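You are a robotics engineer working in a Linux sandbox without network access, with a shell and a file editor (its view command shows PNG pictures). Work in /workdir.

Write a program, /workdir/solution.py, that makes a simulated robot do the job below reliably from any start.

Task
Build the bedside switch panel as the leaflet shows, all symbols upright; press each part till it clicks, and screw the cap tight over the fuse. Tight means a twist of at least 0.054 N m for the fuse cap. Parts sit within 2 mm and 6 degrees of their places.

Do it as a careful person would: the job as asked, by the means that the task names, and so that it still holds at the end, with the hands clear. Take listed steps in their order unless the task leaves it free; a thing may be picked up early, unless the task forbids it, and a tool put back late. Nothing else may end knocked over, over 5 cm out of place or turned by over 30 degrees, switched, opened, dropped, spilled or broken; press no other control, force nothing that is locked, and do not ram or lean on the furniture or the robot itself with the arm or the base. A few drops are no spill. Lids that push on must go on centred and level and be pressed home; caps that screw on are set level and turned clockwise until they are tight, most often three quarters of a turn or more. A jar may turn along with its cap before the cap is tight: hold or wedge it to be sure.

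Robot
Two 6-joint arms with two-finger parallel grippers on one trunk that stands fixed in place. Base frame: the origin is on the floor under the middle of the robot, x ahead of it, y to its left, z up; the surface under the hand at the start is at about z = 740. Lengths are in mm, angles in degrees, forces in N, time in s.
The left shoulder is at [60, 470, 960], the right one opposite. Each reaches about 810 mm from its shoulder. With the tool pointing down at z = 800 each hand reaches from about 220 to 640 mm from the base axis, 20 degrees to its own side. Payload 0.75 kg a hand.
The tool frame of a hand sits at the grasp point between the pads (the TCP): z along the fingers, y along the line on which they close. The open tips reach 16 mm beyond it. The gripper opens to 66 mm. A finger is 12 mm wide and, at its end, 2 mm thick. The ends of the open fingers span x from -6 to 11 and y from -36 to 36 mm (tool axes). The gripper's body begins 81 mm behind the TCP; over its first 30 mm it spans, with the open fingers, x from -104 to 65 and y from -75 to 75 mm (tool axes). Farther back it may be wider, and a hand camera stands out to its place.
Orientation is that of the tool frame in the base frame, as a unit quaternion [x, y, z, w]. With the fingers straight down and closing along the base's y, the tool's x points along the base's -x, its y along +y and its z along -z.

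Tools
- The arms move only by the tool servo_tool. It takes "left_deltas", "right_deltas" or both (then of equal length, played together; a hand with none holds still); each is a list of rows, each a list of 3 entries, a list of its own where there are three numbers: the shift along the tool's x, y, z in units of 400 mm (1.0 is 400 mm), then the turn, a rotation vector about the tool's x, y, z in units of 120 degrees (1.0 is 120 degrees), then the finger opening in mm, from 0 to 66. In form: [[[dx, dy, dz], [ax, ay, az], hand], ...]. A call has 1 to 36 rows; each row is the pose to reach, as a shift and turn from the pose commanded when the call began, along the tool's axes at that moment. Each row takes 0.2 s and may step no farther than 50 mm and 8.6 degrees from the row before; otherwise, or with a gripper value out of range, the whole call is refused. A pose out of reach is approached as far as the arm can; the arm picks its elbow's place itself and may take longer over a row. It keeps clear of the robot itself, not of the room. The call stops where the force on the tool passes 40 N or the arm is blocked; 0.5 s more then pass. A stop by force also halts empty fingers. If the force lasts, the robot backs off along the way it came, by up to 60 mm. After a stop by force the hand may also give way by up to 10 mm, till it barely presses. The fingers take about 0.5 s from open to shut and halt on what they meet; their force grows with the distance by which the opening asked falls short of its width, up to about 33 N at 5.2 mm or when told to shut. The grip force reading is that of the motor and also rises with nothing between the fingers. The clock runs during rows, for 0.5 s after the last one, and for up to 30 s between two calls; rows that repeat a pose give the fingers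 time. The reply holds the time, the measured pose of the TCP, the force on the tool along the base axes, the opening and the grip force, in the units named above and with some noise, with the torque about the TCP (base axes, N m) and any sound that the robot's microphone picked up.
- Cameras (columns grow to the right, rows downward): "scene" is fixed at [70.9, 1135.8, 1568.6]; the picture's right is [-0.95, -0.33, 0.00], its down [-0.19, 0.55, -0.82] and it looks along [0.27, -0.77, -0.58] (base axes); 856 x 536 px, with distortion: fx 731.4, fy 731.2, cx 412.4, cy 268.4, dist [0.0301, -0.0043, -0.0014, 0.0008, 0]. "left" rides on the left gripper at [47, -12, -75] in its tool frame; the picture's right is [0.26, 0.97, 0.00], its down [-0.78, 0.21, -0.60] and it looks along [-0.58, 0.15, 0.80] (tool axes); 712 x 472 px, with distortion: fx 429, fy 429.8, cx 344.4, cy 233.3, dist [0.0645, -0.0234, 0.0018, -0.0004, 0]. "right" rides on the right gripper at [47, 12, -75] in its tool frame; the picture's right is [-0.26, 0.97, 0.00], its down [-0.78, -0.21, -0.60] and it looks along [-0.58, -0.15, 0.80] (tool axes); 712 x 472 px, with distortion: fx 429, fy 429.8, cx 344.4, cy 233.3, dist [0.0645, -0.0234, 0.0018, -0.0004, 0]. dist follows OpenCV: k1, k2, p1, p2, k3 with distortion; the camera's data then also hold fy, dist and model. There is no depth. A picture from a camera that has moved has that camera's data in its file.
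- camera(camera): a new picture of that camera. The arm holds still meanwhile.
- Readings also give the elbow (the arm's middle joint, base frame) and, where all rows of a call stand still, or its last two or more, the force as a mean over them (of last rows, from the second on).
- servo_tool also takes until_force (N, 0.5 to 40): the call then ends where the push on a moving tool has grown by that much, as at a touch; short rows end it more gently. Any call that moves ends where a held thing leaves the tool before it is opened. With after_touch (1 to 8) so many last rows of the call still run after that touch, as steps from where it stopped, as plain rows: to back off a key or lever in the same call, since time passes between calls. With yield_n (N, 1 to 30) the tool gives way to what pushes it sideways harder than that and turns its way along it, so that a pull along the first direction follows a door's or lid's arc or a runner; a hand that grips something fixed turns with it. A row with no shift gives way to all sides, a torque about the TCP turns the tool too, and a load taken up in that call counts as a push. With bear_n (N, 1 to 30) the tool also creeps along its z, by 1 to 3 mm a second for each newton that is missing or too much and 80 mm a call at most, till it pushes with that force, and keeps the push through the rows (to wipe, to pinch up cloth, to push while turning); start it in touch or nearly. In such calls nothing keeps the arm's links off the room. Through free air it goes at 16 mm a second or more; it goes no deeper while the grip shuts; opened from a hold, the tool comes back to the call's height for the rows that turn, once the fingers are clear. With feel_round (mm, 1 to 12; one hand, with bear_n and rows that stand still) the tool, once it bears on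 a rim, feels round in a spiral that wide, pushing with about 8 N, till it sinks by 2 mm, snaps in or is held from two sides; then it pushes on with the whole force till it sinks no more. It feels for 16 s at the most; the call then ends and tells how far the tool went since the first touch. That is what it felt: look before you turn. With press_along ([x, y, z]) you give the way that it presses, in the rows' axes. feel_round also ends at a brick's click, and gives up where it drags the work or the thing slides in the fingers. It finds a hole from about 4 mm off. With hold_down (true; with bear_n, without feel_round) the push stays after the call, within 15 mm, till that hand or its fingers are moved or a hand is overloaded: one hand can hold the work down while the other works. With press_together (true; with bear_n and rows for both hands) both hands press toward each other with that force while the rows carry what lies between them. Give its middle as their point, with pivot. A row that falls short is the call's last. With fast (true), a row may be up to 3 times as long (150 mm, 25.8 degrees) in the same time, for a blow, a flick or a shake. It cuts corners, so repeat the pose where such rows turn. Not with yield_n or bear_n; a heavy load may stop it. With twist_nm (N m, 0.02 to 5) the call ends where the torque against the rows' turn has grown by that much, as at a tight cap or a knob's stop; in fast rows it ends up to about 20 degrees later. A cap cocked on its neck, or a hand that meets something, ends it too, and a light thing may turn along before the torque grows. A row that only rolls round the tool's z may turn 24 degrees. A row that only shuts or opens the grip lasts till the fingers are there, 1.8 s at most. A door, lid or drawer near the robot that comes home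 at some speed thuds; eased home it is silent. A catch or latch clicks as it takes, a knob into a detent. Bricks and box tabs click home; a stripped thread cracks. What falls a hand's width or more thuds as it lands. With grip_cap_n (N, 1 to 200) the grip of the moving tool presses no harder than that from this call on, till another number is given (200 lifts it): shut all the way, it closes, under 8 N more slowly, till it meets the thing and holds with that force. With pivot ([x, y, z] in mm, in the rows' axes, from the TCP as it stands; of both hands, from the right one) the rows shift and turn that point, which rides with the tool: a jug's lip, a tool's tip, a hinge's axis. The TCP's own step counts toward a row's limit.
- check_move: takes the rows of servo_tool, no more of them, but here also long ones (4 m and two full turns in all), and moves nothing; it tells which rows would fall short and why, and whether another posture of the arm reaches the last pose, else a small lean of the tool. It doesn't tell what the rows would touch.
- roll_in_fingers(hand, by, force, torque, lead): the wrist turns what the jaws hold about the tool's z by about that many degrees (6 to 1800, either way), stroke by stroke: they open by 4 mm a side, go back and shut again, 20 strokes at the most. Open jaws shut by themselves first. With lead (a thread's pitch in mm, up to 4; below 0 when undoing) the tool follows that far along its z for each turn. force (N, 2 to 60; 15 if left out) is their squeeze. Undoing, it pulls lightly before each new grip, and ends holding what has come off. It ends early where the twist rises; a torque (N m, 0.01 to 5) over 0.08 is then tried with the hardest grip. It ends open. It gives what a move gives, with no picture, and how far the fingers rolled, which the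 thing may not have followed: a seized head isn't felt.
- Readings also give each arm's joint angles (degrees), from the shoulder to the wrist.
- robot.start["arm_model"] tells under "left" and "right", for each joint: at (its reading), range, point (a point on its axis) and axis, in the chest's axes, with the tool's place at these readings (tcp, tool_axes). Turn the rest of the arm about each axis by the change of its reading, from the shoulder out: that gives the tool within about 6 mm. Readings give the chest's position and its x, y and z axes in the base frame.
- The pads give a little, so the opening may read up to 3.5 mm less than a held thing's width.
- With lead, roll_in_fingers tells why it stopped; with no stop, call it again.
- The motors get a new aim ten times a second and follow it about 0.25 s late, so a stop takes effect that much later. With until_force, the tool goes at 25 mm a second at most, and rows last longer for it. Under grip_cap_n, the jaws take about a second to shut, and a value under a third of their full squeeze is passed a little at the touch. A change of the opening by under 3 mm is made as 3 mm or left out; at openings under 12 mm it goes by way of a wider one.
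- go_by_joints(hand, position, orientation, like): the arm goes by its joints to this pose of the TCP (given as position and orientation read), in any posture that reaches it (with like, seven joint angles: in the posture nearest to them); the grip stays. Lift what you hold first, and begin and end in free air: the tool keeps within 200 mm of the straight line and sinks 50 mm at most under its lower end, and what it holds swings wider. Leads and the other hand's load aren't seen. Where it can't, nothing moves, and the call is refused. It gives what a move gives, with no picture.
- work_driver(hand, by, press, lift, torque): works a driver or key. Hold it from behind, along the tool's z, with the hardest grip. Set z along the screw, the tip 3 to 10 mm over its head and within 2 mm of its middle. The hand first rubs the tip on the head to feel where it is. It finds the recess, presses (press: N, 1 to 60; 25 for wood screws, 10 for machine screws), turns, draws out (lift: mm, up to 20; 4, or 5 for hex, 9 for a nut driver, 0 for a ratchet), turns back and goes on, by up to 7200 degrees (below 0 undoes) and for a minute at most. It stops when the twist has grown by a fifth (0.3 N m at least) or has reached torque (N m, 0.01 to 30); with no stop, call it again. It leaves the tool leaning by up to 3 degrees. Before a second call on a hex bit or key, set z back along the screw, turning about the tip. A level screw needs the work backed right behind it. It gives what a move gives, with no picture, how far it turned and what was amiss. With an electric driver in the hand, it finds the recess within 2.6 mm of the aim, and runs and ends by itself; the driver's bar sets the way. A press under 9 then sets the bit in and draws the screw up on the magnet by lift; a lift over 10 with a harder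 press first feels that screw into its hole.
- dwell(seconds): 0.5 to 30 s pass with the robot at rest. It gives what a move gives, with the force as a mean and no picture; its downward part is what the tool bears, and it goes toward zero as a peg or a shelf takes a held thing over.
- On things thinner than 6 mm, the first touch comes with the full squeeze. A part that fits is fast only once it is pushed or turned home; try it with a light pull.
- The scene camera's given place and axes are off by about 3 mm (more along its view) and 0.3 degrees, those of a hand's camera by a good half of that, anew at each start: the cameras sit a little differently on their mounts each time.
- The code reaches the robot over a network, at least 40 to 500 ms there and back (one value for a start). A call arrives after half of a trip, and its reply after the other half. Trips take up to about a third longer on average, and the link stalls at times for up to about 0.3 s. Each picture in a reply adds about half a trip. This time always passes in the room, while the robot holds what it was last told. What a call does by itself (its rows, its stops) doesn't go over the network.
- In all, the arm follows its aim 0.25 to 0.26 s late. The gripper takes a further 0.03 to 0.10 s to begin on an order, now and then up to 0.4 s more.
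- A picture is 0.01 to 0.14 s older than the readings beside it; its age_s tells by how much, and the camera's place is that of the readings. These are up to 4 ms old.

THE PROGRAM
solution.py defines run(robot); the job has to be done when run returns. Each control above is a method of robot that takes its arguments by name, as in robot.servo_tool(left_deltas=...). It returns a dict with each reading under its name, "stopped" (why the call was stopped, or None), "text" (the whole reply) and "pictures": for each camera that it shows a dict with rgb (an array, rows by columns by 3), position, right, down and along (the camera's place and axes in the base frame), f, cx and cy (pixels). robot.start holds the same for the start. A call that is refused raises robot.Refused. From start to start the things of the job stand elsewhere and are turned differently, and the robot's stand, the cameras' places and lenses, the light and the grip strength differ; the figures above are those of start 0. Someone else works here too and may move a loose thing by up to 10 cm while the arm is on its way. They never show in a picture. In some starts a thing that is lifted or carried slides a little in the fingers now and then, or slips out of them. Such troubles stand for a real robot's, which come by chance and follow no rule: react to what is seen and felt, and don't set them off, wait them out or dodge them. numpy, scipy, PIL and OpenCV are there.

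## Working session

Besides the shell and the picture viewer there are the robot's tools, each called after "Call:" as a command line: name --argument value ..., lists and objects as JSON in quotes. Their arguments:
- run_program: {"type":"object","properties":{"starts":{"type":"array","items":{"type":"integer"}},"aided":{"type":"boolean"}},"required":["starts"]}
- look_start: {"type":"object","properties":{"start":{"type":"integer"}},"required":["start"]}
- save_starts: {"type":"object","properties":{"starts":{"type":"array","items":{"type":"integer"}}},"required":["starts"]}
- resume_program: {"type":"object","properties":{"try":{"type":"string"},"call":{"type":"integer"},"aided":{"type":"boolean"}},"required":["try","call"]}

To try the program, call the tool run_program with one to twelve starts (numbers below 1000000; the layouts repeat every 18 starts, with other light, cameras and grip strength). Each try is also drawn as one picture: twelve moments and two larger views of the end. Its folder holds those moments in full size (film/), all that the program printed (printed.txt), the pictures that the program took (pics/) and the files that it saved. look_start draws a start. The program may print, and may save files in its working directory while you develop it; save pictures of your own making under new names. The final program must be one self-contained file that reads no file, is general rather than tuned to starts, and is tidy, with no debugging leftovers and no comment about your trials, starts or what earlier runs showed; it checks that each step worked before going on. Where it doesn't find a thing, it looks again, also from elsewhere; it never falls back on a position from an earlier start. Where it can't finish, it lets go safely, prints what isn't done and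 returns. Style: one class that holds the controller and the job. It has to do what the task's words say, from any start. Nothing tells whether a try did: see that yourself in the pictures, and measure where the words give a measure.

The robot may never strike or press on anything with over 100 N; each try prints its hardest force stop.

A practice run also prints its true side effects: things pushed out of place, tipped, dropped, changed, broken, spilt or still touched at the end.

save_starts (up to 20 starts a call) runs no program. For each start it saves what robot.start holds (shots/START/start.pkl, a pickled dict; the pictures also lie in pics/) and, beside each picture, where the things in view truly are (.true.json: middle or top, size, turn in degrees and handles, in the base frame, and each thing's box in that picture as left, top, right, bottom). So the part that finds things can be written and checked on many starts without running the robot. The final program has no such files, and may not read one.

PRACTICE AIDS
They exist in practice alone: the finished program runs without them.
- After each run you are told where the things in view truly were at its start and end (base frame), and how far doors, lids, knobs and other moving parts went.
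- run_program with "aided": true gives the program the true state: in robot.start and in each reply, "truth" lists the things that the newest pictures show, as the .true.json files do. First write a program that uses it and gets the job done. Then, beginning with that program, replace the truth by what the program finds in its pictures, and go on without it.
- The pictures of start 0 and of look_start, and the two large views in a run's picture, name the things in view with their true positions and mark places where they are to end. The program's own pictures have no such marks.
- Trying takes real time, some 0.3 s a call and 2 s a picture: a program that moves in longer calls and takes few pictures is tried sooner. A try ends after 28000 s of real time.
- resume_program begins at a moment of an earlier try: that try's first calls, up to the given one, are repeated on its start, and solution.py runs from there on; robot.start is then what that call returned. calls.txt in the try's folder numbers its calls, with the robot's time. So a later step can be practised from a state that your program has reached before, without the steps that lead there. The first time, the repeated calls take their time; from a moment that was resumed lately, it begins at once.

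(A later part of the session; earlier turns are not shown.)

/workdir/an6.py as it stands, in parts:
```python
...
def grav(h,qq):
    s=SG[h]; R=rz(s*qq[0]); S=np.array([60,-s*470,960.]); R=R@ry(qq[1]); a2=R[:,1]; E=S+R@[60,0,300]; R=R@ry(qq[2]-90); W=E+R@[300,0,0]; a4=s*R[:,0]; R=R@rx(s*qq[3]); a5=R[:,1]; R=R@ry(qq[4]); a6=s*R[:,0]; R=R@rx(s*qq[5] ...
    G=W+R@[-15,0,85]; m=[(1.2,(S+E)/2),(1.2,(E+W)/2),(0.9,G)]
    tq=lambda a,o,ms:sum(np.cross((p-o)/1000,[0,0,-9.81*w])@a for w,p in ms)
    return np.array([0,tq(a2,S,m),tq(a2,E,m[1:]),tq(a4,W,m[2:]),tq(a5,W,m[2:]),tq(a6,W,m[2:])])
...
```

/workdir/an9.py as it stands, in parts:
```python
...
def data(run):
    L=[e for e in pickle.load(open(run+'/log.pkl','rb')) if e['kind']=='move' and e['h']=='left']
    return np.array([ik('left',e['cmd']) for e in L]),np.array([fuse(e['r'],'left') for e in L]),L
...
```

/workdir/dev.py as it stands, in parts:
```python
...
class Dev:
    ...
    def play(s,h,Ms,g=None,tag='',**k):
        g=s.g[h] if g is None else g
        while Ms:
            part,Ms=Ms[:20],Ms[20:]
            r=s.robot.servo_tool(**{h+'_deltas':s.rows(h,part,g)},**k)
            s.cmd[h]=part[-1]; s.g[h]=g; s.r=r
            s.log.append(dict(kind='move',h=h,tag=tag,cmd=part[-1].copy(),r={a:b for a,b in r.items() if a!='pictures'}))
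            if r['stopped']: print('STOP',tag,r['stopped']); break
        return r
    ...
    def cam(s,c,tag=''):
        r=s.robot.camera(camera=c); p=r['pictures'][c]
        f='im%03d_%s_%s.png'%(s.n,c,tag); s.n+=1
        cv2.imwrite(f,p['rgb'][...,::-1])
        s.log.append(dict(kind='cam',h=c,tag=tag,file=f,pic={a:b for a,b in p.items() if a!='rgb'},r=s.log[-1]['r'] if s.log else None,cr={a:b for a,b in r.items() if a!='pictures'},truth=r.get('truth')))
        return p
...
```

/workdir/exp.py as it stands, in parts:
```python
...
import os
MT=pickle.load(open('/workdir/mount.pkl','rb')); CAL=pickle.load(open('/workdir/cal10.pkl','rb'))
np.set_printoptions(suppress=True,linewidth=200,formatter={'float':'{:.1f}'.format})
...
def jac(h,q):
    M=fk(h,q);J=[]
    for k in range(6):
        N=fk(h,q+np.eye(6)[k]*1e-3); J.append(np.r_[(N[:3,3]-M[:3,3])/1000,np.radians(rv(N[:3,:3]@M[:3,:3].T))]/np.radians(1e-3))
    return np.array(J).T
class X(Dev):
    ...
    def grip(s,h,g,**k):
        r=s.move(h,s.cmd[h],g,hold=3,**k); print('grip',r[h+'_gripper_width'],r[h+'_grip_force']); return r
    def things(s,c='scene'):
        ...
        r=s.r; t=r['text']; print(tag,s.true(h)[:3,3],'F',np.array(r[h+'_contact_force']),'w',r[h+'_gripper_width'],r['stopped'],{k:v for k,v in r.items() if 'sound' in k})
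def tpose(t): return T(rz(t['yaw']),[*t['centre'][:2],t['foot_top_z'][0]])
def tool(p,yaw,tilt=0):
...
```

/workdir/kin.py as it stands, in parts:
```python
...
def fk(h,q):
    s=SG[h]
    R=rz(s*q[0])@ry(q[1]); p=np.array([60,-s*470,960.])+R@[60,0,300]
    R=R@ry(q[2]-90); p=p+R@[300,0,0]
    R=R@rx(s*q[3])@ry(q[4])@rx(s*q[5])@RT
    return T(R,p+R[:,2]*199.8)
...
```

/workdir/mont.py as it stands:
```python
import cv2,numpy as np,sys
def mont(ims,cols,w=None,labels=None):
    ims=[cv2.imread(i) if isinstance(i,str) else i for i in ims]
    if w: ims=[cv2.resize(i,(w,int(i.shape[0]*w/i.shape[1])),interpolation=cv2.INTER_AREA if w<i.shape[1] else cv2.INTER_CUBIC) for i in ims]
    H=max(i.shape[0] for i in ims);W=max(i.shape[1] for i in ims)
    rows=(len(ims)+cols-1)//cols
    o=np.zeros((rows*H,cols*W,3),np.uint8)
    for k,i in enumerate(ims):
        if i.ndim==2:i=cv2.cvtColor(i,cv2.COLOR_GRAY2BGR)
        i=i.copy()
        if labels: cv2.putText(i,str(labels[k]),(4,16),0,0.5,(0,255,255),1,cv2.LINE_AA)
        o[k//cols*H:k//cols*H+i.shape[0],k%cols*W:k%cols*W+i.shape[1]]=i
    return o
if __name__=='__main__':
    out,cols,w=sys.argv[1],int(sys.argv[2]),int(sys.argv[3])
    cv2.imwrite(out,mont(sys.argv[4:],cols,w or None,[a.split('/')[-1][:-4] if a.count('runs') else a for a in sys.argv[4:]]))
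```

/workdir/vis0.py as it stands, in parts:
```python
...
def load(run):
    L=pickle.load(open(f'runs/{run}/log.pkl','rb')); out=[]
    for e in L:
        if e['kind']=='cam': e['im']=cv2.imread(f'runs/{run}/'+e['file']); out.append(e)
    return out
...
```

View /workdir/v/a.png

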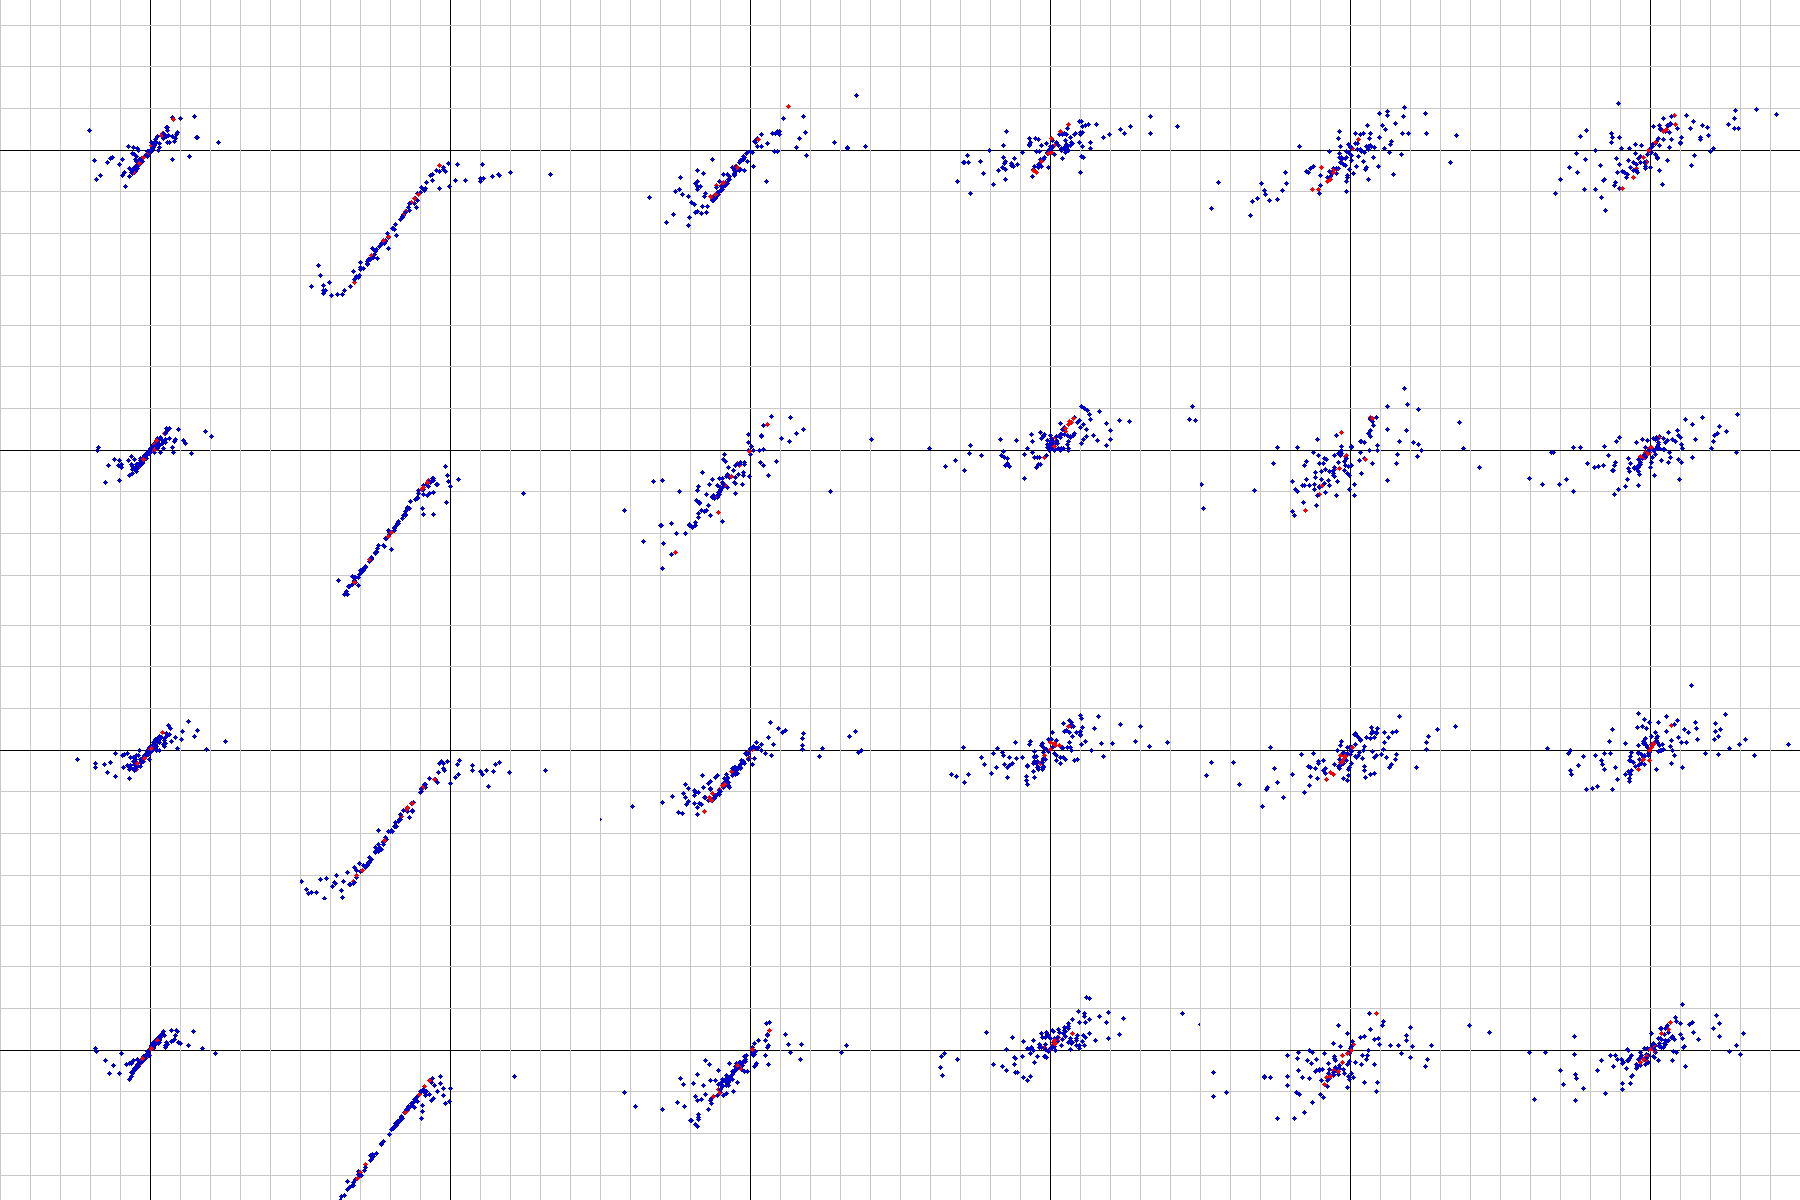

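```bash
cd /workdir && cat > an10.py <<'E'
from an9 import *
from scipy.optimize import least_squares
np.set_printoptions(formatter={'float':'{:6.2f}'.format})
for run in ('runs/009_start10','runs/009_start4'):
    C,Q,L=data(run)
    for a,b in ((0,121),(121,242)):
        c,q=C[a:b],Q[a:b]; pre=c[1:]-q[:-1]; post=c[1:]-q[1:]; R=[];P=[]
        for j in range(6):
            o=least_squares(lambda x:np.clip(pre[:,j],x[0],x[1])-post[:,j],np.percentile(post[:,j],[15,85]),loss='soft_l1',f_scale=.1); R.append(o.fun);P.append(o.x)
        R=np.array(R).T; print(np.array(P).T,R.std(0)); 
        if a==0: print(np.corrcoef(R.T))
        J=jac('left',q[0])*np.radians(1); J[:3]*=1000; J[3:]*=57.3; X=R@J.T; print('cart',X.std(0),'auto',np.array([np.corrcoef(R[1:,j],R[:-1,j])[0,1] for j in range(6)]))
        d=np.diff(c,axis=0); big=np.linalg.norm(d,axis=1); print([X[(big>=u)&(big<v)].std(0)[:3] for u,v in((0,.01),(.01,.5),(.5,1.2),(1.2,9))])
print(np.c_[np.diff(C,axis=0),np.diff(Q,axis=0)][10:34])
E
python3 an10.py
```

```text
[[ -0.19  -1.71  -0.58  -0.15  -0.44  -0.21]
 [  0.18  -0.28   0.13   0.15   0.09   0.24]] [  0.10   0.09   0.14   0.14   0.18   0.20]
[[  1.00  -0.05  -0.01  -0.43   0.00   0.47]
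 [ -0.05   1.00  -0.37   0.14   0.12  -0.19]
 [ -0.01  -0.37   1.00  -0.03  -0.48   0.06]
 [ -0.43   0.14  -0.03   1.00  -0.06  -0.66]
 [  0.00   0.12  -0.48  -0.06   1.00   0.03]
 [  0.47  -0.19   0.06  -0.66   0.03   1.00]]
cart [  0.77   0.64   0.68   0.12   0.17   0.15] auto [  0.31   0.37   0.22  -0.11   0.11  -0.10]
[array([  0.57,   0.56,   0.30]), array([  0.50,   0.53,   0.35]), array([  0.68,   0.60,   0.63]), array([  0.85,   0.71,   0.83])]
[[ -0.20  -2.13  -0.93  -0.05  -0.39  -0.20]
 [  0.12  -0.42   0.10   0.29   0.11   0.10]] [  0.06   0.08   0.20   0.12   0.23   0.14]
cart [  0.70   0.87   1.12   0.21   0.16   0.13] auto [  0.29   0.24   0.30  -0.04   0.21  -0.01]
[array([  0.43,   0.28,   0.56]), array([  0.58,   0.72,   0.95]), array([  0.65,   0.73,   1.12]), array([  0.88,   1.17,   1.34])]
[[ -0.17  -1.64  -0.57  -0.17  -0.29  -0.15]
 [  0.14  -0.24   0.07   0.14   0.06   0.12]] [  0.06   0.07   0.09   0.13   0.16   0.18]
[[  1.00   0.06   0.08  -0.48  -0.06   0.39]
 [  0.06   1.00  -0.25  -0.24   0.44   0.14]
 [  0.08  -0.25   1.00   0.05  -0.55  -0.06]
 [ -0.48  -0.24   0.05   1.00  -0.03  -0.58]
 [ -0.06   0.44  -0.55  -0.03   1.00   0.05]
 [  0.39   0.14  -0.06  -0.58   0.05   1.00]]
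cart [  0.59   0.44   0.52   0.12   0.16   0.15] auto [  0.09   0.08  -0.06  -0.15  -0.07  -0.12]
[array([  0.34,   0.20,   0.27]), array([  0.40,   0.50,   0.26]), array([  0.56,   0.40,   0.56]), array([  0.70,   0.46,   0.61])]
[[ -0.20  -2.23  -0.60  -0.05  -0.31  -0.19]
 [  0.13  -0.50   0.03   0.22   0.04   0.16]] [  0.05   0.08   0.14   0.14   0.20   0.14]
cart [  0.54   0.60   0.78   0.17   0.14   0.13] auto [  0.13  -0.13   0.08   0.14  -0.11  -0.09]
[array([  0.30,   0.45,   0.34]), array([  0.54,   0.53,   0.91]), array([  0.61,   0.52,   0.77]), array([  0.50,   0.74,   0.71])]
[[ -0.18   1.45   1.35   0.46  -2.22   0.11  -0.01   1.25   0.75   0.10  -2.16   0.47]
 [  0.47  -0.90   1.72  -1.54  -0.45   0.98   0.11   0.04   1.86  -1.04  -0.57   0.96]
 [ -0.05   1.81  -0.08  -0.70  -0.12  -1.14   0.12   0.85   0.07  -0.77   0.03  -1.00]
 [  0.24   0.21   1.03  -0.75   1.96  -0.23   0.20   0.10   0.87  -0.72   1.49  -0.12]
 [  0.22  -0.57  -0.66   0.18   0.48   0.15   0.17   0.03  -0.20  -0.01   0.88  -0.09]
 [ -0.79  -1.74   0.20   1.05  -0.14  -1.00  -0.43  -0.90  -0.01   0.86  -0.08  -0.59]
 [  0.40  -1.44  -1.03   0.58  -2.21   0.56  -0.01  -1.40  -0.72   0.97  -2.09  -0.12]
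 [ -0.02  -0.09  -0.02   0.59  -0.50   1.54   0.07  -0.24  -0.24   0.29  -0.75   1.81]
 [ -0.02   0.12  -0.04  -0.04   0.43  -0.03   0.03   0.00  -0.00   0.33   0.16  -0.19]
 [ -0.08  -0.14  -0.43  -0.12   0.18  -0.19  -0.03  -0.03  -0.50  -0.11   0.68   0.08]
 [  0.00   0.00   0.00   0.00   0.00   0.00  -0.00  -0.02  -0.04  -0.00   0.01  -0.00]
 [ -0.27   0.10  -0.03   0.38   0.24   0.40   0.01   0.01  -0.07  -0.10   0.07   0.22]
 [  0.19  -0.96   0.32  -0.05   0.39   0.09   0.04  -0.60   0.01   0.03   0.59   0.33]
 [ -0.03   0.13  -0.25  -0.46   0.17  -0.19  -0.04  -0.17   0.05  -0.07  -0.21  -0.49]
 [ -0.08   0.08  -0.30  -0.21   0.16  -0.27  -0.18  -0.04   0.02   0.05   0.23  -0.15]
 [ -0.02   0.04  -0.32  -0.47   0.23  -0.07   0.02  -0.03  -0.35  -0.68   0.31  -0.02]
 [ -0.06   0.33  -0.12  -0.05  -0.10   0.23  -0.13   0.02  -0.02   0.07   0.00  -0.19]
 [  0.14   0.45  -0.08   0.31   0.29   0.21   0.05  -0.00  -0.09  -0.15   0.02   0.75]
 [ -0.79   1.01  -2.03  -0.33  -0.10  -1.10  -0.59   0.84  -2.03  -0.06   0.27  -1.01]
 [  0.33  -0.32  -0.33   0.46  -0.36   1.44   0.06   0.12  -0.38  -0.03  -0.34   0.99]
 [ -0.10  -0.87  -0.38   0.33   0.13  -0.21  -0.04  -0.01  -0.28   0.69  -0.07  -0.07]
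 [  0.00   0.00   0.00   0.00   0.00   0.00   0.00  -0.02  -0.03   0.00   0.01   0.00]
 [  0.33  -0.52  -0.05  -0.33   0.38  -0.34   0.25  -0.32  -0.19  -0.43   0.45  -0.06]
 [ -0.35   0.34   0.51  -0.29   0.17  -0.55  -0.13  -0.05   0.20   0.04  -0.06  -0.67]]
```

```bash
cd /workdir
mkdir -p src && cat > src/a_geometry.py <<'E'
"""Builds the bedside switch panel with two arms and their hand cameras."""
import re
from types import SimpleNamespace as Record

import cv2
import numpy as np
from scipy import ndimage
from scipy.optimize import least_squares
from scipy.spatial import ConvexHull
from scipy.spatial.transform import Rotation

# ---------------------------------------------------------------- geometry (mm, degrees, N)

TABLE = 740.0
X, Y, Z = np.eye(3)


def shift(x=0.0, y=0.0, z=0.0):
    """Translation as a 4 x 4 pose; arrays give a stack of poses."""
    offset = np.stack(np.broadcast_arrays(x, y, z), -1)
    pose = np.tile(np.eye(4), offset.shape[:-1] + (1, 1))
    pose[..., :3, 3] = offset
    return pose


def turn(axis, angle):
    """Rotation about 'x', 'y' or 'z' as a 4 x 4 pose; arrays give a stack of poses."""
    i, j = {'x': (1, 2), 'y': (2, 0), 'z': (0, 1)}[axis]
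    angle = np.radians(angle)
    pose = np.tile(np.eye(4), np.shape(angle) + (1, 1))
    pose[..., i, i] = pose[..., j, j] = np.cos(angle)
    pose[..., j, i] = np.sin(angle)
    pose[..., i, j] = -np.sin(angle)
    return pose


def from_vector(vector):
    """Pose from a shift and a rotation vector."""
    pose = shift(*vector[:3])
    pose[:3, :3] = Rotation.from_rotvec(vector[3:], degrees=True).as_matrix()
    return pose


def to_vector(pose):
    spin = Rotation.from_matrix(pose[..., :3, :3]).as_rotvec(degrees=True)
    return np.concatenate([pose[..., :3, 3], spin], -1)


def apply(pose, points):
    return points @ np.swapaxes(pose[..., :3, :3], -1, -2) + pose[..., None, :3, 3]


def between(first, second, share):
    """The pose that lies this share of the straight way from one pose to another."""
    return first @ from_vector(to_vector(inv(first) @ second) * share)


def apart(first, second):
    """Distance and angle between two poses."""
    step = to_vector(inv(first) @ second)
    return norm(step[..., :3], axis=-1), norm(step[..., 3:], axis=-1)


def heading(pose):
    return np.degrees(np.arctan2(pose[..., 1, 0], pose[..., 0, 0]))


def wrap(angle):
    return (angle + 180) % 360 - 180


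inv, norm = np.linalg.inv, np.linalg.norm

# ---------------------------------------------------------------- the arms

SIDE = {'left': 1, 'right': -1}
UPPER_ARM, FOREARM, WRIST, TIP = (60.0, 0.0, 300.0), 300.0, 199.8, 16.0
JOINT_RANGE = np.array([[-100, -60, 32, -135, 14, -168], [100, 66, 172, 135, 120, 168]])
JOINT_GIVE = np.array([0.2, 0.23, 0.22, 0.4, 0.4, 0.4])  # degrees per N m


def shoulder(hand):
    return np.array([60.0, 470.0 * SIDE[hand], 960.0])


def link_poses(hand, q):
    """Poses of the six joints and of the tool for joint angles q."""
    s, q = -SIDE[hand], np.moveaxis(q, -1, 0)
    steps = [shift(*shoulder(hand)) @ turn('z', s * q[0]), turn('y', q[1]),
             shift(*UPPER_ARM) @ turn('y', q[2] - 90), shift(FOREARM) @ turn('x', s * q[3]),
             turn('y', q[4]), turn('x', s * q[5]), turn('y', 90) @ shift(z=WRIST)]
    for k in range(1, 7):
        steps[k] = steps[k - 1] @ steps[k]
    return steps


def forward(hand, q):
    return link_poses(hand, q)[-1]


def inverse(hand, pose):
    """Joint angles for a tool pose (elbow up, wrist bent down); NaN where it is too far."""
    s = -SIDE[hand]
    wrist = pose[..., :3, 3] - WRIST * pose[..., :3, 2] - shoulder(hand)
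    span, upper, crank = norm(wrist, axis=-1), norm(UPPER_ARM), np.arctan2(UPPER_ARM[0], UPPER_ARM[2])
    with np.errstate(invalid='ignore'):
        lift = np.arccos((upper ** 2 + span ** 2 - FOREARM ** 2) / (2 * upper * span))
        bend = np.arccos((upper ** 2 + FOREARM ** 2 - span ** 2) / (2 * upper * FOREARM))
    q1 = np.degrees(np.arctan2(wrist[..., 1], wrist[..., 0]))
    q2 = 90 - np.degrees(np.arcsin(wrist[..., 2] / span) + lift + crank)
    q3 = 180 - np.degrees(bend - crank)
    rest = turn('y', 90 - q2 - q3) @ turn('z', -q1) @ pose @ turn('y', -90)
    q4 = np.degrees(np.arctan2(rest[..., 1, 0], -rest[..., 2, 0]))
    q5 = np.degrees(np.arccos(np.clip(rest[..., 0, 0], -1, 1)))
    q6 = np.degrees(np.arctan2(rest[..., 0, 1], rest[..., 0, 2]))
    return np.stack([s * q1, q2, q3, s * q4, q5, s * q6], -1)


def levers(hand, q):
    """Joint torques (N m) for each newton on the fingertips, 6 x 3."""
    links = link_poses(hand, q)
    tip = links[6][:3, 3] + TIP * links[6][:3, 2]
    s = -SIDE[hand]
    axes = [s * Z, Y, Y, s * X, Y, s * X]
    return np.array([np.cross(link[:3, :3] @ axis, tip - link[:3, 3]) for link, axis in zip(links, axes)]) / 1000


def weight_torques(q):
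    """Rough torques (N m) of the arm's own weight at the shoulder and the elbow."""
    upper, fore = np.radians(q[..., 1]), np.radians(q[..., 1] + q[..., 2] - 90)
    hand = np.cos(fore) * np.cos(np.radians(q[..., 4])) \
        - np.sin(fore) * np.sin(np.radians(q[..., 4])) * np.cos(np.radians(q[..., 3]))
    elbow = 4.4 * np.cos(fore) + 0.75 * hand
    return elbow + 7.9 * np.sin(upper) + 1.6 * np.cos(upper), elbow


def joint_lag(q):
    """Middle and half width of the band in which an aim leaves a joint standing at q."""
    at_shoulder, at_elbow = weight_torques(q)
    return (np.array([0, -0.128 * at_shoulder, -0.07 * at_elbow, 0, -0.13, 0]),
            np.array([0.16, 0.3 + 0.055 * abs(at_shoulder), 0.36, 0.15, 0.21, 0.18]))


def true_tool(hand, errors, q):
    """Where the tool truly is at the read angles q. errors: joint zeros, elbow sag, shoulder shift."""
    q = q + errors[:6]
    q[..., 2] += errors[6] * (weight_torques(q)[1] - 4)
    return shift(*errors[7:10]) @ forward(hand, q)


def read_angles(hand, errors, pose):
    """The joint readings at which the tool truly has this pose."""
    q = inverse(hand, shift(*-errors[7:10]) @ pose)
    q[..., 2] -= errors[6] * (weight_torques(q)[1] - 4)
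    return q - errors[:6]


def tool_at(tip, bearing, lean=0.0):
    """Tool pose with its fingertips at a point and its camera toward a bearing; lean lowers the camera."""
    return shift(*np.moveaxis(np.asarray(tip, float), -1, 0)) @ turn('z', bearing) @ turn('x', 180) \
        @ turn('y', -np.asarray(lean)) @ shift(z=-TIP)

E
cat > src/d_motion.py <<'E'
    # ------------------------------------------------------------ moving

    def note(self, reply):
        """Takes in the readings of a reply."""
        self.reply = reply
        self.heard += re.findall(r'heard: (.*)', reply['text'])
        for hand, arm in self.arms.items():
            pose = shift(*reply[hand + '_position'])
            pose[:3, :3] = Rotation.from_quat(reply[hand + '_orientation']).as_matrix()
            arm.read, arm.q = pose, inverse(hand, pose)
            arm.width, arm.force = reply[hand + '_gripper_width'], np.array(reply[hand + '_contact_force'])

    def tool(self, hand):
        arm = self.arms[hand]
        return true_tool(hand, arm.errors, arm.q)

    def angles(self, hand, pose):
        return read_angles(hand, self.arms[hand].errors, pose)

    def send(self, hand, aims, opening=None, **options):
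        """Plays aims (poses as the robot reads them) in rows that it accepts. False if it was stopped."""
        arm = self.arms[hand]
        arm.opening = arm.opening if opening is None else float(opening)
        poses = []
        for last, aim in zip([arm.aim] + aims, aims):
            distance, angle = apart(last, aim)
            count = int(max(distance / 48, angle / 8.3)) + 1
            poses += [between(last, aim, (k + 1) / count) for k in range(count)]
        while poses:
            now, poses = poses[:36], poses[36:]
            steps = to_vector(inv(arm.aim) @ np.array(now))
            rows = [[(step[:3] / 400).tolist(), (step[3:] / 120).tolist(), arm.opening] for step in steps]
            self.note(self.robot.servo_tool(**{hand + '_deltas': rows}, **options))
            arm.aim = now[-1]
            if self.reply['stopped'] or apart(arm.aim, arm.read)[0] > 100:
                self.lose_aim(hand)
                return False
        return True

    def lose_aim(self, hand):
        """After a stop the robot's aim is about where the arm stands; the next moves will tell better."""
        arm = self.arms[hand]
        arm.aim, arm.doubt = arm.read, 1.0

    def follow(self, hand, path, opening=None, push=0.0, **options):
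        """Moves through joint angles, leading each joint by its lag and by what a downward push bends it."""
        arm = self.arms[hand]
        aims, before, q = [], arm.q, arm.q
        for goal in path:
            sag, band = joint_lag(goal)
            way = np.clip((goal - q) / 0.12, -1, 1)
            bend = JOINT_GIVE * (levers(hand, goal) @ (-push * Z)) if push else 0
            aims.append(forward(hand, goal + sag + band * way + bend))
            q = goal
        if not self.send(hand, aims, opening, **options):
            return False
        if not push:
            aim = inverse(hand, arm.aim)
            expected = np.clip(before, aim - sag - band, aim - sag + band) if len(path) == 1 else q
            arm.aim = forward(hand, aim + arm.doubt * (arm.q - expected))
            arm.doubt = max(0.3, arm.doubt * 0.65)
        return True

    def slide(self, hand, pose, opening=None, step=25, **options):
        """Moves the tool straight to a true pose."""
        start = self.tool(hand)
        distance, angle = apart(start, pose)
        count = int(max(distance / step, angle / 7)) + 1
        path = self.angles(hand, np.array([between(start, pose, (k + 1) / count) for k in range(count)]))
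        return self.follow(hand, path, opening, **options)

    def swing(self, hand, pose, opening=None):
        """Moves the tool to a true pose with all joints turning evenly."""
        start, goal = self.arms[hand].q, self.angles(hand, pose)
        way = forward(hand, np.linspace(start, goal, 21))
        distance, angle = apart(way[:-1], way[1:])
        count = int(20 * max(distance.max() / 42, angle.max() / 7.8)) + 1
        return self.follow(hand, np.linspace(start, goal, count + 1)[1:], opening)

    def settle(self, hand, pose, within=1.0, tries=4, **options):
        """Slides to a pose and corrects till the fingertips are that near it."""
        for _ in range(tries):
            if not self.slide(hand, pose, **options):
                return False
            miss = (self.tool(hand) - pose) @ [0, 0, TIP, 1]
            if norm(miss[:3] * [1, 1, 0.7]) < within:
                break
        return True

    def fingers(self, hand, opening, **options):
        """Sets the fingers and waits for them."""
        self.send(hand, [self.arms[hand].aim] * 3, opening, **options)
        return self.arms[hand].width

E
cat > exp2.py <<'E'
import sys,pickle,time
sys.path.insert(0,'/workdir')
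exec(open('/workdir/src/a_geometry.py').read())
np.set_printoptions(suppress=True,linewidth=200,formatter={'float':'{:.1f}'.format})
exec('class Base:\n'+open('/workdir/src/d_motion.py').read())
CAL=pickle.load(open('/workdir/cal10.pkl','rb'))
class E(Base):
    def __init__(s,robot,resumed=False):
        s.robot=robot; s.heard=[]; s.arms={}; s.n=0; s.log=[]; s.t0=time.time()
        for h in SIDE:
            c=CAL[h]; off=c['off'].copy(); off[1]+=c['comp'][1]*8; off[2]+=c['comp'][2]*4
            s.arms[h]=Record(errors=np.r_[off,c['comp'][2],c['bp']],opening=min(66,robot.start[h+'_gripper_width']))
        s.note(robot.start)
        for h in SIDE: s.lose_aim(h)
    def cam(s,c,tag=''):
        r=s.robot.camera(camera=c); p=r['pictures'][c]; f='im%03d_%s_%s.png'%(s.n,c,tag); s.n+=1
        cv2.imwrite(f,p['rgb'][...,::-1]); s.log.append(dict(kind='cam',h=c,tag=tag,file=f,pic={a:b for a,b in p.items() if a!='rgb'},r={a:b for a,b in s.reply.items() if a!='pictures'},truth=r.get('truth')))
        return r
    def truth(s,name,near=None,c='scene'):
        l=[t for t in s.cam(c,'truth')['truth'] if t['name']==name]
        if near is not None: l.sort(key=lambda t:norm(np.array(t['centre'][:2])-near[:2]))
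        return l[0] if l else None
    def show(s,name,near=None,c='scene'):
        t=s.truth(name,near,c); print('  ',name,t and (t['centre'],t['yaw'],t['tilt'],t['foot_top_z'])); return t
    def save(s): pickle.dump(s.log,open('log.pkl','wb')); print('real',time.time()-s.t0)
    def say(s,h,tag='',ref=None):
        a=s.arms[h]; M=s.tool(h); p=(M-(0 if ref is None else ref))@[0,0,TIP,1]
        print(tag,p[:3],'F',a.force,'w',a.width,s.reply['stopped'] or '',s.heard); s.heard=[]
    def best(s,h,Ms):
        Ms=np.array(Ms); q=s.angles(h,Ms); m=np.nan_to_num(np.minimum(q-JOINT_RANGE[0],JOINT_RANGE[1]-q).min(-1),nan=-99); i=m.argmax(); assert m[i]>0,q; return i
    def over(s,h,M,g=None,z=70):
        up=s.tool(h); 
        if up[2,3]<880: up[2,3]=880; s.slide(h,up)
        N=M.copy(); N[2,3]=max(880,M[2,3]+z); s.swing(h,N,g)
    def pick(s,h,M,g=62,**k):
        s.over(h,M,g); s.settle(h,shift(z=22)@M,1.2); s.cam(h,'pre'); s.settle(h,M,1.); s.say(h,'at',M); s.fingers(h,0,**k); s.say(h,'shut',M); N=s.tool(h); s.slide(h,shift(z=50)@M); s.cam(h,'held'); return N
    def put(s,h,M,g=62):
        s.over(h,M); s.settle(h,shift(z=8)@M,1.2); s.slide(h,shift(z=.5)@M); s.say(h,'down',M); s.cam(h,'down'); s.fingers(h,g); s.slide(h,shift(z=50)@M); s.cam(h,'left')
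    def press(s,h,M,forces=(4,8,12,16,20,25,30),stop=True):
        for f in forces:
            ok=s.slide(h,M,push=f); hd=list(s.heard); s.say(h,'press %d'%f,M)
            if not ok or (hd and stop): break
def flat(t,z=None): return shift(*t['centre'][:2],t['foot_top_z'][0] if z is None else z)@turn('z',t['yaw'])
def lying(t,hz=17.4): return shift(*t['centre'][:2],750.6)@turn('z',t['yaw'])@turn('y',-86)@shift(z=-hz)
E
cat > solution.py <<'E'
import sys; sys.path.insert(0,'/workdir')
from exp2 import *
def run(robot):
    d=E(robot); h='left'
    try:
        d.swing('right',tool_at([330,-400,980],180))
        F=flat(d.show('grid frame')); Gs=[tool_at([11.25,0,3.5],b) for b in (0,180)]; G=Gs[d.best(h,[F@G for G in Gs])]
        N=d.pick(h,F@G,44); G=inv(F)@N; G[1,3]=0
        B=flat(d.show('switch panel base'))@shift(z=47); d.over(h,B@G); B=flat(d.show('switch panel base'))@shift(z=47)
        d.settle(h,shift(z=9)@B@G,.8); d.show('grid frame'); d.slide(h,shift(z=3)@B@G); d.say(h,'in',B@G); d.press(h,B@G); d.slide(h,d.tool(h),push=.1); d.fingers(h,44); d.slide(h,shift(z=60)@B@G)
        d.show('grid frame'); d.show('switch panel base')
        for name,slot in (('cooling switch',(11.25,35)),('lamp switch',(-11.25,35))):
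            L=lying(d.show(name)); Gs=[shift(z=26)@turn('y',90)@turn('y',4)@tool_at([0,0,-5],b) for b in (0,180)]; G=Gs[d.best(h,[L@G for G in Gs])]
            print((L@G)[:3]); d.pick(h,L@G); d.show(name)
            L=shift(440,330,750.6)@turn('z',-90)@turn('y',-86)@shift(z=-17.4); d.put(h,L@G); L=lying(d.show(name))
            G=shift(z=26)@turn('y',40)@tool_at([0,0,-4],180); print((L@G)[:3],d.angles(h,L@G)); d.pick(h,L@G); d.show(name)
            U=shift(440,330,740)@turn('z',90); print(d.angles(h,U@G)); d.put(h,U@G); U=flat(d.show(name),740)
            B=flat(d.show('switch panel base')); S=B@shift(*slot,57.6-21)
            Gs=[tool_at([0,0,24],b,l) for b,l in ((180,10),(0,-10))]; G=Gs[d.best(h,[S@G for G in Gs])]
            N=d.pick(h,U@G); d.show(name); G=inv(U)@N; G[1,3]=0
            d.over(h,S@G); d.settle(h,shift(z=26)@S@G,.7,6); d.say(h,'above',S@G); d.cam(h,'above')
            for z in (18,12,6,2): d.slide(h,shift(z=z)@S@G); d.say(h,'in %d'%z,S@G)
            d.press(h,S@G); d.cam(h,'in'); d.slide(h,d.tool(h),push=.1); d.fingers(h,54); d.slide(h,shift(z=50)@S@G); d.cam(h,'done'); d.show(name); d.show('switch panel base')
    finally: d.save()
E
python3 -c "
from exp2 import *
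import kin
from an6 import grav
q=np.array([20,30,90,20,60,30.])
for h in SIDE: print(abs(forward(h,q)-kin.fk(h,q)).max(),inverse(h,forward(h,q)),weight_torques(q),grav(h,q))
L=lying(dict(centre=[440,330],yaw=-90));G=shift(z=26)@turn('y',40)@tool_at([0,0,-4],180);print(L@G,inverse('left',L@G),inverse('left',shift(440,330,740)@turn('z',90)@G))"
```

```text
5.551115123125783e-17 [ 20.00  30.00  90.00  20.00  60.00  30.00] (np.float64(9.165737818619782), np.float64(3.83009717256468)) [  0.00   9.29   3.94  -0.12   0.09   0.03]
5.551115123125783e-17 [ 20.00  30.00  90.00  20.00  60.00  30.00] (np.float64(9.165737818619782), np.float64(3.83009717256468)) [  0.00   9.29   3.94  -0.12   0.09   0.03]
[[  0.00   1.00   0.00 440.00]
 [  0.69   0.00  -0.72 347.21]
 [ -0.72   0.00  -0.69 759.54]
 [  0.00   0.00   0.00   1.00]] [ -3.15  38.09 112.29  62.26  54.25 -142.54] [  0.58  33.16 113.31  56.98  50.04  46.10]
```

```bash
cd /workdir && sed -i "s/@turn('y',90)@turn('y',4)@/@turn('y',86)@/" solution.py
```

```text
(no output)
```

Call:
run_program --starts '[10]' --aided true

```text
start 10: the program ran to its end; ended at 227 s after 200 calls; force stops 0; side effects: none; picture: runs/010_start10/film.png
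truly, at the start (base frame, mm): switch panel base middle [526.0, 156.0, 766.0], turned -92.0 degrees; fuse middle [352.0, -134.0, 756.0], turned -86.0 degrees; grid frame middle [496.0, 383.0, 745.0], turned -88.0 degrees; light switch middle [380.0, 134.0, 751.0], turned 153.0 degrees; light switch middle [370.0, -22.0, 757.0], turned -76.0 degrees; lamp switch middle [332.0, 425.0, 751.0], turned 168.0 degrees; cooling switch middle [351.0, 211.0, 751.0], turned 138.0 degrees; fan regulator middle [359.0, 42.0, 761.0], turned 173.0 degrees; socket module middle [507.0, 531.0, 755.0], turned -2.0 degrees; charger module middle [339.0, -216.0, 751.0], turned -159.0 degrees; privacy switch middle [290.0, 509.0, 751.0], turned 48.0 degrees; housekeeping switch middle [286.0, 72.0, 751.0], turned 96.0 degrees; fuse holder middle [278.0, -53.0, 751.0], turned 166.0 degrees; fuse cap middle [369.0, -71.0, 749.0], turned 9.0 degrees; cover plate middle [515.0, -134.0, 745.0], turned -82.0 degrees; regulator knob middle [608.0, -135.0, 751.0], turned 82.0 degrees
truly, at the end (base frame, mm): switch panel base middle [520.0, 159.0, 766.0], turned -92.0 degrees; fuse middle [352.0, -134.0, 756.0], turned -86.0 degrees; grid frame middle [520.0, 159.0, 793.0], turned -92.0 degrees; light switch middle [380.0, 134.0, 751.0], turned 153.0 degrees; light switch middle [370.0, -22.0, 757.0], turned -76.0 degrees; lamp switch middle [556.0, 169.0, 795.0], turned -92.0 degrees; cooling switch middle [555.0, 146.0, 795.0], turned -92.0 degrees; fan regulator middle [359.0, 42.0, 761.0], turned 173.0 degrees; socket module middle [507.0, 531.0, 755.0], turned -2.0 degrees; charger module middle [339.0, -216.0, 751.0], turned -159.0 degrees; privacy switch middle [290.0, 509.0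, 751.0], turned 48.0 degrees; fuse holder middle [278.0, -53.0, 751.0], turned 166.0 degrees; fuse cap middle [369.0, -71.0, 749.0], turned 9.0 degrees; cover plate middle [515.0, -134.0, 745.0], turned -82.0 degrees; regulator knob middle [608.0, -135.0, 751.0], turned 82.0 degrees; switch panel leaflet middle [760.0, 110.0, 873.0], turned -84.0 degrees

shut [0.6 1.3 0.1] F [5.5 -2.7 -0.8] w 43.8  []
   cooling switch ([440.0, 330.0, 807.0], 90.0, 0, [789.0, 824.0])
above [-0.2 0.2 25.5] F [13.7 -7.3 -2.4] w 43.8  []
in 18 [1.0 0.0 23.6] F [-7.8 5.4 7.4] w 43.8  []
in 12 [2.8 -0.4 15.2] F [3.4 -2.1 3.1] w 43.8  []
in 6 [2.2 -0.4 5.9] F [3.8 -1.8 2.8] w 43.8  []
in 2 [1.8 -0.0 3.9] F [-6.5 5.3 2.9] w 43.8  []
press 4 [2.4 -0.5 3.4] F [6.9 -3.7 15.9] w 43.8  []
press 8 [2.3 -0.8 3.3] F [6.6 -3.2 16.7] w 43.8  []
press 12 [2.1 -0.7 2.5] F [-2.4 1.7 17.4] w 43.8  []
press 16 [2.0 -0.6 2.5] F [-3.4 2.4 21.5] w 43.8  []
press 20 [2.1 -0.6 2.5] F [6.8 -3.0 19.8] w 43.8  []
press 25 [2.3 -0.9 1.1] F [11.4 -6.8 24.4] w 43.9  ['snap, snap']
   cooling switch ([557.0, 145.0, 795.0], -92.0, 0, [777.0, 812.0])
   switch panel base ([522.0, 157.0, 766.0], -92.0, 0, [740.0, 792.0])
   lamp switch ([332.0, 425.0, 751.0], 168.0, 86, [739.0, 763.0])
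[[-1.0 0.2 0.0 340.4]
 [0.2 1.0 0.0 423.2]
 [-0.0 0.0 -1.0 762.2]]
at [0.4 0.2 0.6] F [-0.5 -0.1 -5.3] w 61.9  []
shut [1.6 -0.0 1.2] F [0.7 0.3 0.2] w 43.9  []
   lamp switch ([332.0, 426.0, 799.0], 167.0, 86, [787.0, 812.0])
down [0.5 0.2 0.8] F [-5.5 2.2 7.4] w 43.9  []
   lamp switch ([440.0, 329.0, 751.0], -89.0, 86, [739.0, 763.0])
[[-0.0 1.0 0.0 439.7]
 [0.7 0.0 -0.7 346.2]
 [-0.7 0.0 -0.7 759.5]] [-2.6 37.1 114.7 62.6 50.7 -143.7]
at [0.4 0.3 -0.3] F [-3.8 0.4 3.2] w 61.9  []
shut [1.0 0.5 -1.0] F [-4.9 0.1 5.2] w 43.8  []
   lamp switch ([439.0, 329.0, 802.0], -90.0, 86, [789.0, 814.0])
[1.1 32.3 115.2 56.4 47.0 45.2]
down [-0.7 0.1 1.1] F [-4.5 -0.6 5.7] w 43.8  []
   lamp switch ([440.0, 332.0, 758.0], 90.0, 0, [740.0, 775.0])
   switch panel base ([522.0, 157.0, 766.0], -92.0, 0, [740.0, 792.0])
at [0.0 0.3 -0.3] F [4.4 -1.0 -3.3] w 61.8  []
shut [-0.9 0.4 -0.3] F [3.6 -2.0 -0.2] w 43.8  []
   lamp switch ([439.0, 331.0, 807.0], 89.0, 0, [789.0, 824.0])
above [-0.1 -0.1 26.5] F [7.9 -4.8 -1.4] w 43.8  []
in 18 [2.2 -0.6 20.9] F [-2.4 0.8 4.8] w 43.8  []
in 12 [2.3 -0.6 14.7] F [2.8 -1.8 3.1] w 43.8  []
in 6 [2.0 -0.6 7.2] F [0.6 -0.2 3.4] w 43.8  []
in 2 [2.1 -0.6 3.5] F [3.9 -2.1 2.5] w 43.8  []
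press 4 [1.7 -0.4 2.1] F [3.3 -1.9 10.6] w 43.8  []
press 8 [1.6 -0.5 2.0] F [6.3 -3.5 12.6] w 43.8  []
press 12 [1.6 -0.4 1.8] F [-1.6 0.1 16.1] w 43.8  []
press 16 [1.6 -0.7 0.5] F [0.7 0.3 18.8] w 44.0  ['snap']
   lamp switch ([556.0, 169.0, 795.0], -92.0, 0, [777.0, 812.0])
   switch panel base ([520.0, 159.0, 766.0], -92.0, 0, [740.0, 792.0])
real 194.36729955673218
```

```bash
cd /workdir && head -c 3500 runs/010_start10/printed.txt
```

```text
   grid frame ([496.0, 383.0, 745.0], -88.0, 0, [740.0, 751.0])
at [-0.4 0.5 -1.6] F [1.0 -0.2 -3.0] w 44.0  []
shut [0.7 -0.3 -1.2] F [3.7 -0.6 0.0] w 28.3  []
   switch panel base ([526.0, 156.0, 766.0], -92.0, 0, [740.0, 792.0])
   switch panel base ([526.0, 156.0, 766.0], -92.0, 0, [740.0, 792.0])
   grid frame ([523.0, 156.0, 800.0], -93.0, 0, [794.0, 806.0])
in [0.5 -0.1 5.6] F [4.3 -2.5 8.6] w 28.4  []
press 4 [1.0 0.2 4.7] F [1.8 -0.6 14.1] w 28.3  []
press 8 [1.4 0.3 4.1] F [5.3 -2.9 14.9] w 28.4  []
press 12 [1.4 0.2 3.4] F [-3.9 4.4 17.1] w 28.4  []
press 16 [1.5 0.4 2.8] F [-5.8 6.3 21.0] w 28.4  []
press 20 [1.7 0.3 2.6] F [6.3 -2.0 30.5] w 28.4  []
press 25 [1.6 0.3 2.4] F [-0.8 2.0 31.3] w 28.4  []
press 30 [1.6 0.2 2.3] F [-3.4 3.6 34.1] w 28.4  []
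   grid frame ([524.0, 156.0, 794.0], -92.0, 0, [788.0, 799.0])
   switch panel base ([524.0, 156.0, 766.0], -92.0, 0, [740.0, 792.0])
   cooling switch ([351.0, 211.0, 751.0], 138.0, 86, [739.0, 763.0])
[[-0.7 0.7 0.0 357.4]
 [0.7 0.7 0.0 205.3]
 [-0.0 0.0 -1.0 762.2]]
at [-0.8 0.5 -0.5] F [1.4 -1.0 2.5] w 62.4  []
shut [-1.3 1.1 -1.1] F [-1.8 2.8 5.3] w 43.8  []
   cooling switch ([350.0, 213.0, 803.0], 140.0, 86, [790.0, 815.0])
down [0.9 -0.1 -0.4] F [1.6 0.0 3.0] w 43.8  []
   cooling switch ([439.0, 335.0, 751.0], -90.0, 86, [739.0, 763.0])
[[0.0 1.0 0.0 439.0]
 [0.7 0.0 -0.7 352.2]
 [-0.7 0.0 -0.7 759.5]] [-3.5 37.3 114.2 61.0 51.6 -143.8]
at [-0.3 -0.3 -0.1] F [-5.0 -0.2 3.4] w 61.8  []
shut [-0.2 -0.4 -0.3] F [-5.6 -0.9 2.9] w 43.8  []
   cooling switch ([439.0, 335.0, 801.0], -90.0, 86, [789.0, 813.0])
[1.1 32.3 115.2 56.4 47.0 45.2]
down [0.8 0.2 1.1] F [-4.5 0.9 2.4] w 43.8  []
   cooling switch ([441.0, 331.0, 758.0], 90.0, 0, [740.0, 775.0])
   switch panel base ([524.0, 156.0, 766.0], -92.0, 0, [740.0, 792.0])
at [0.6 1.2 0.1] F [3.0 -1.0 -4.2] w 61.8  []
shut [0.6 1.3 0.1] F [5.5 -2.7 -0.8] w 43.8  []
   cooling switch ([440.0, 330.0, 807.0], 90.0, 0, [789.0, 824.0])
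above [-0.2 0.2 25.5] F [13.7 -7.3 -2.4] w 43.8  []
in 18 [1.0 0.0 23.6] F [-7.8 5.4 7.4] w 43.8  []
in 12 [2.8 -0.4 15.2] F [3.4 -2.1 3.1] w 43.8  []
in 6 [2.2 -0.4 5.9] F [3.8 -1.8 2.8] w 43.8  []
in 2 [1.8 -0.0 3.9] F [-6.5 5.3 2.9] w 43.8  []
press 4 [2.4 -0.5 3.4] F [6.9 -3.7 15.9] w 43.8  []
press 8 [2.3 -0.8 3.3] F [6.6 -3.2 16.7] w 43.8  []
press 12 [2.1 -0.7 2.5] F [-2.4 1.7 17.4] w 43.8  []
press 16 [2.0 -0.6 2.5] F [-3.4 2.4 21.5] w 43.8  []
press 20 [2.1 -0.6 2.5] F [6.8 -3.0 19.8] w 43.8  []
press 25 [2.3 -0.9 1.1] F [11.4 -6.8 24.4] w 43.9  ['snap, snap']
   cooling switch ([557.0, 145.0, 795.0], -92.0, 0, [777.0, 812.0])
   switch panel base ([522.0, 157.0, 766.0], -92.0, 0, [740.0, 792.0])
   lamp switch ([332.0, 425.0, 751.0], 168.0, 86, [739.0, 763.0])
[[-1.0 0.2 0.0 340.4]
 [0.2 1.0 0.0 423.2]
 [-0.0 0.0 -1.0 762.2]]
at [0.4 0.2 0.6] F [-0.5 -0.1 -5.3] w 61.9  []
shut [1.6 -0.0 1.2] F [0.7 0.3 0.2] w 43.9  []
   lamp switch ([332.0, 426.0, 799.0], 167.0, 86, [787.0, 812.0])
down [0.5 0.2 0.8] F [-5.5 2.2 7.4] w 43.9  []
   lamp switch ([440.0, 329.0, 751.0], -89.0, 86, [739.0, 763.0])
[[-0.0 1.0 0.0 439.7]
 [0.7 0.0 -0.7 346.2]
 [-0.7 0.0 -0.7 759.5]] [-2.6 37.1 114.7 62.6 50.7 -143.7]
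at [0.4 0.3 -0.3] F [-3.8 0.4 3.2] w 61.9  []
shut [1.0 0.5 -1.0] F [-4.9 0.1 5.2] w 43.8  []
   lamp switch ([439.0, 329.0, 802.0], -90.0, 86, [789.0, 814.0])
[1.1 32.3 115.2 56.4 47.0 45.2]
down [-0.7 0.1 1.1] F [-4.5 -0.6 5.7] w 43.8  []
   lamp switch ([440.0, 332.0, 758.0], 90.0, 0, [740.0, 77
```

```bash
cd /workdir
ls runs/010_start10 | grep left | tr '\n' ' '; cd runs/010_start10; python3 ../../mont.py ../../v/a.png 4 450 $(ls im*_left_*.png | sed -n '3,18p')
```

```text
im001_left_pre.png im002_left_held.png im009_left_pre.png im010_left_held.png im012_left_down.png im013_left_left.png im015_left_pre.png im016_left_held.png im018_left_down.png im019_left_left.png im022_left_pre.png im023_left_held.png im025_left_above.png im026_left_in.png im027_left_done.png im031_left_pre.png im032_left_held.png im034_left_down.png im035_left_left.png im037_left_pre.png im038_left_held.png im040_left_down.png im041_left_left.png im044_left_pre.png im045_left_held.png im047_left_above.png im048_left_in.png im049_left_done.png 
```

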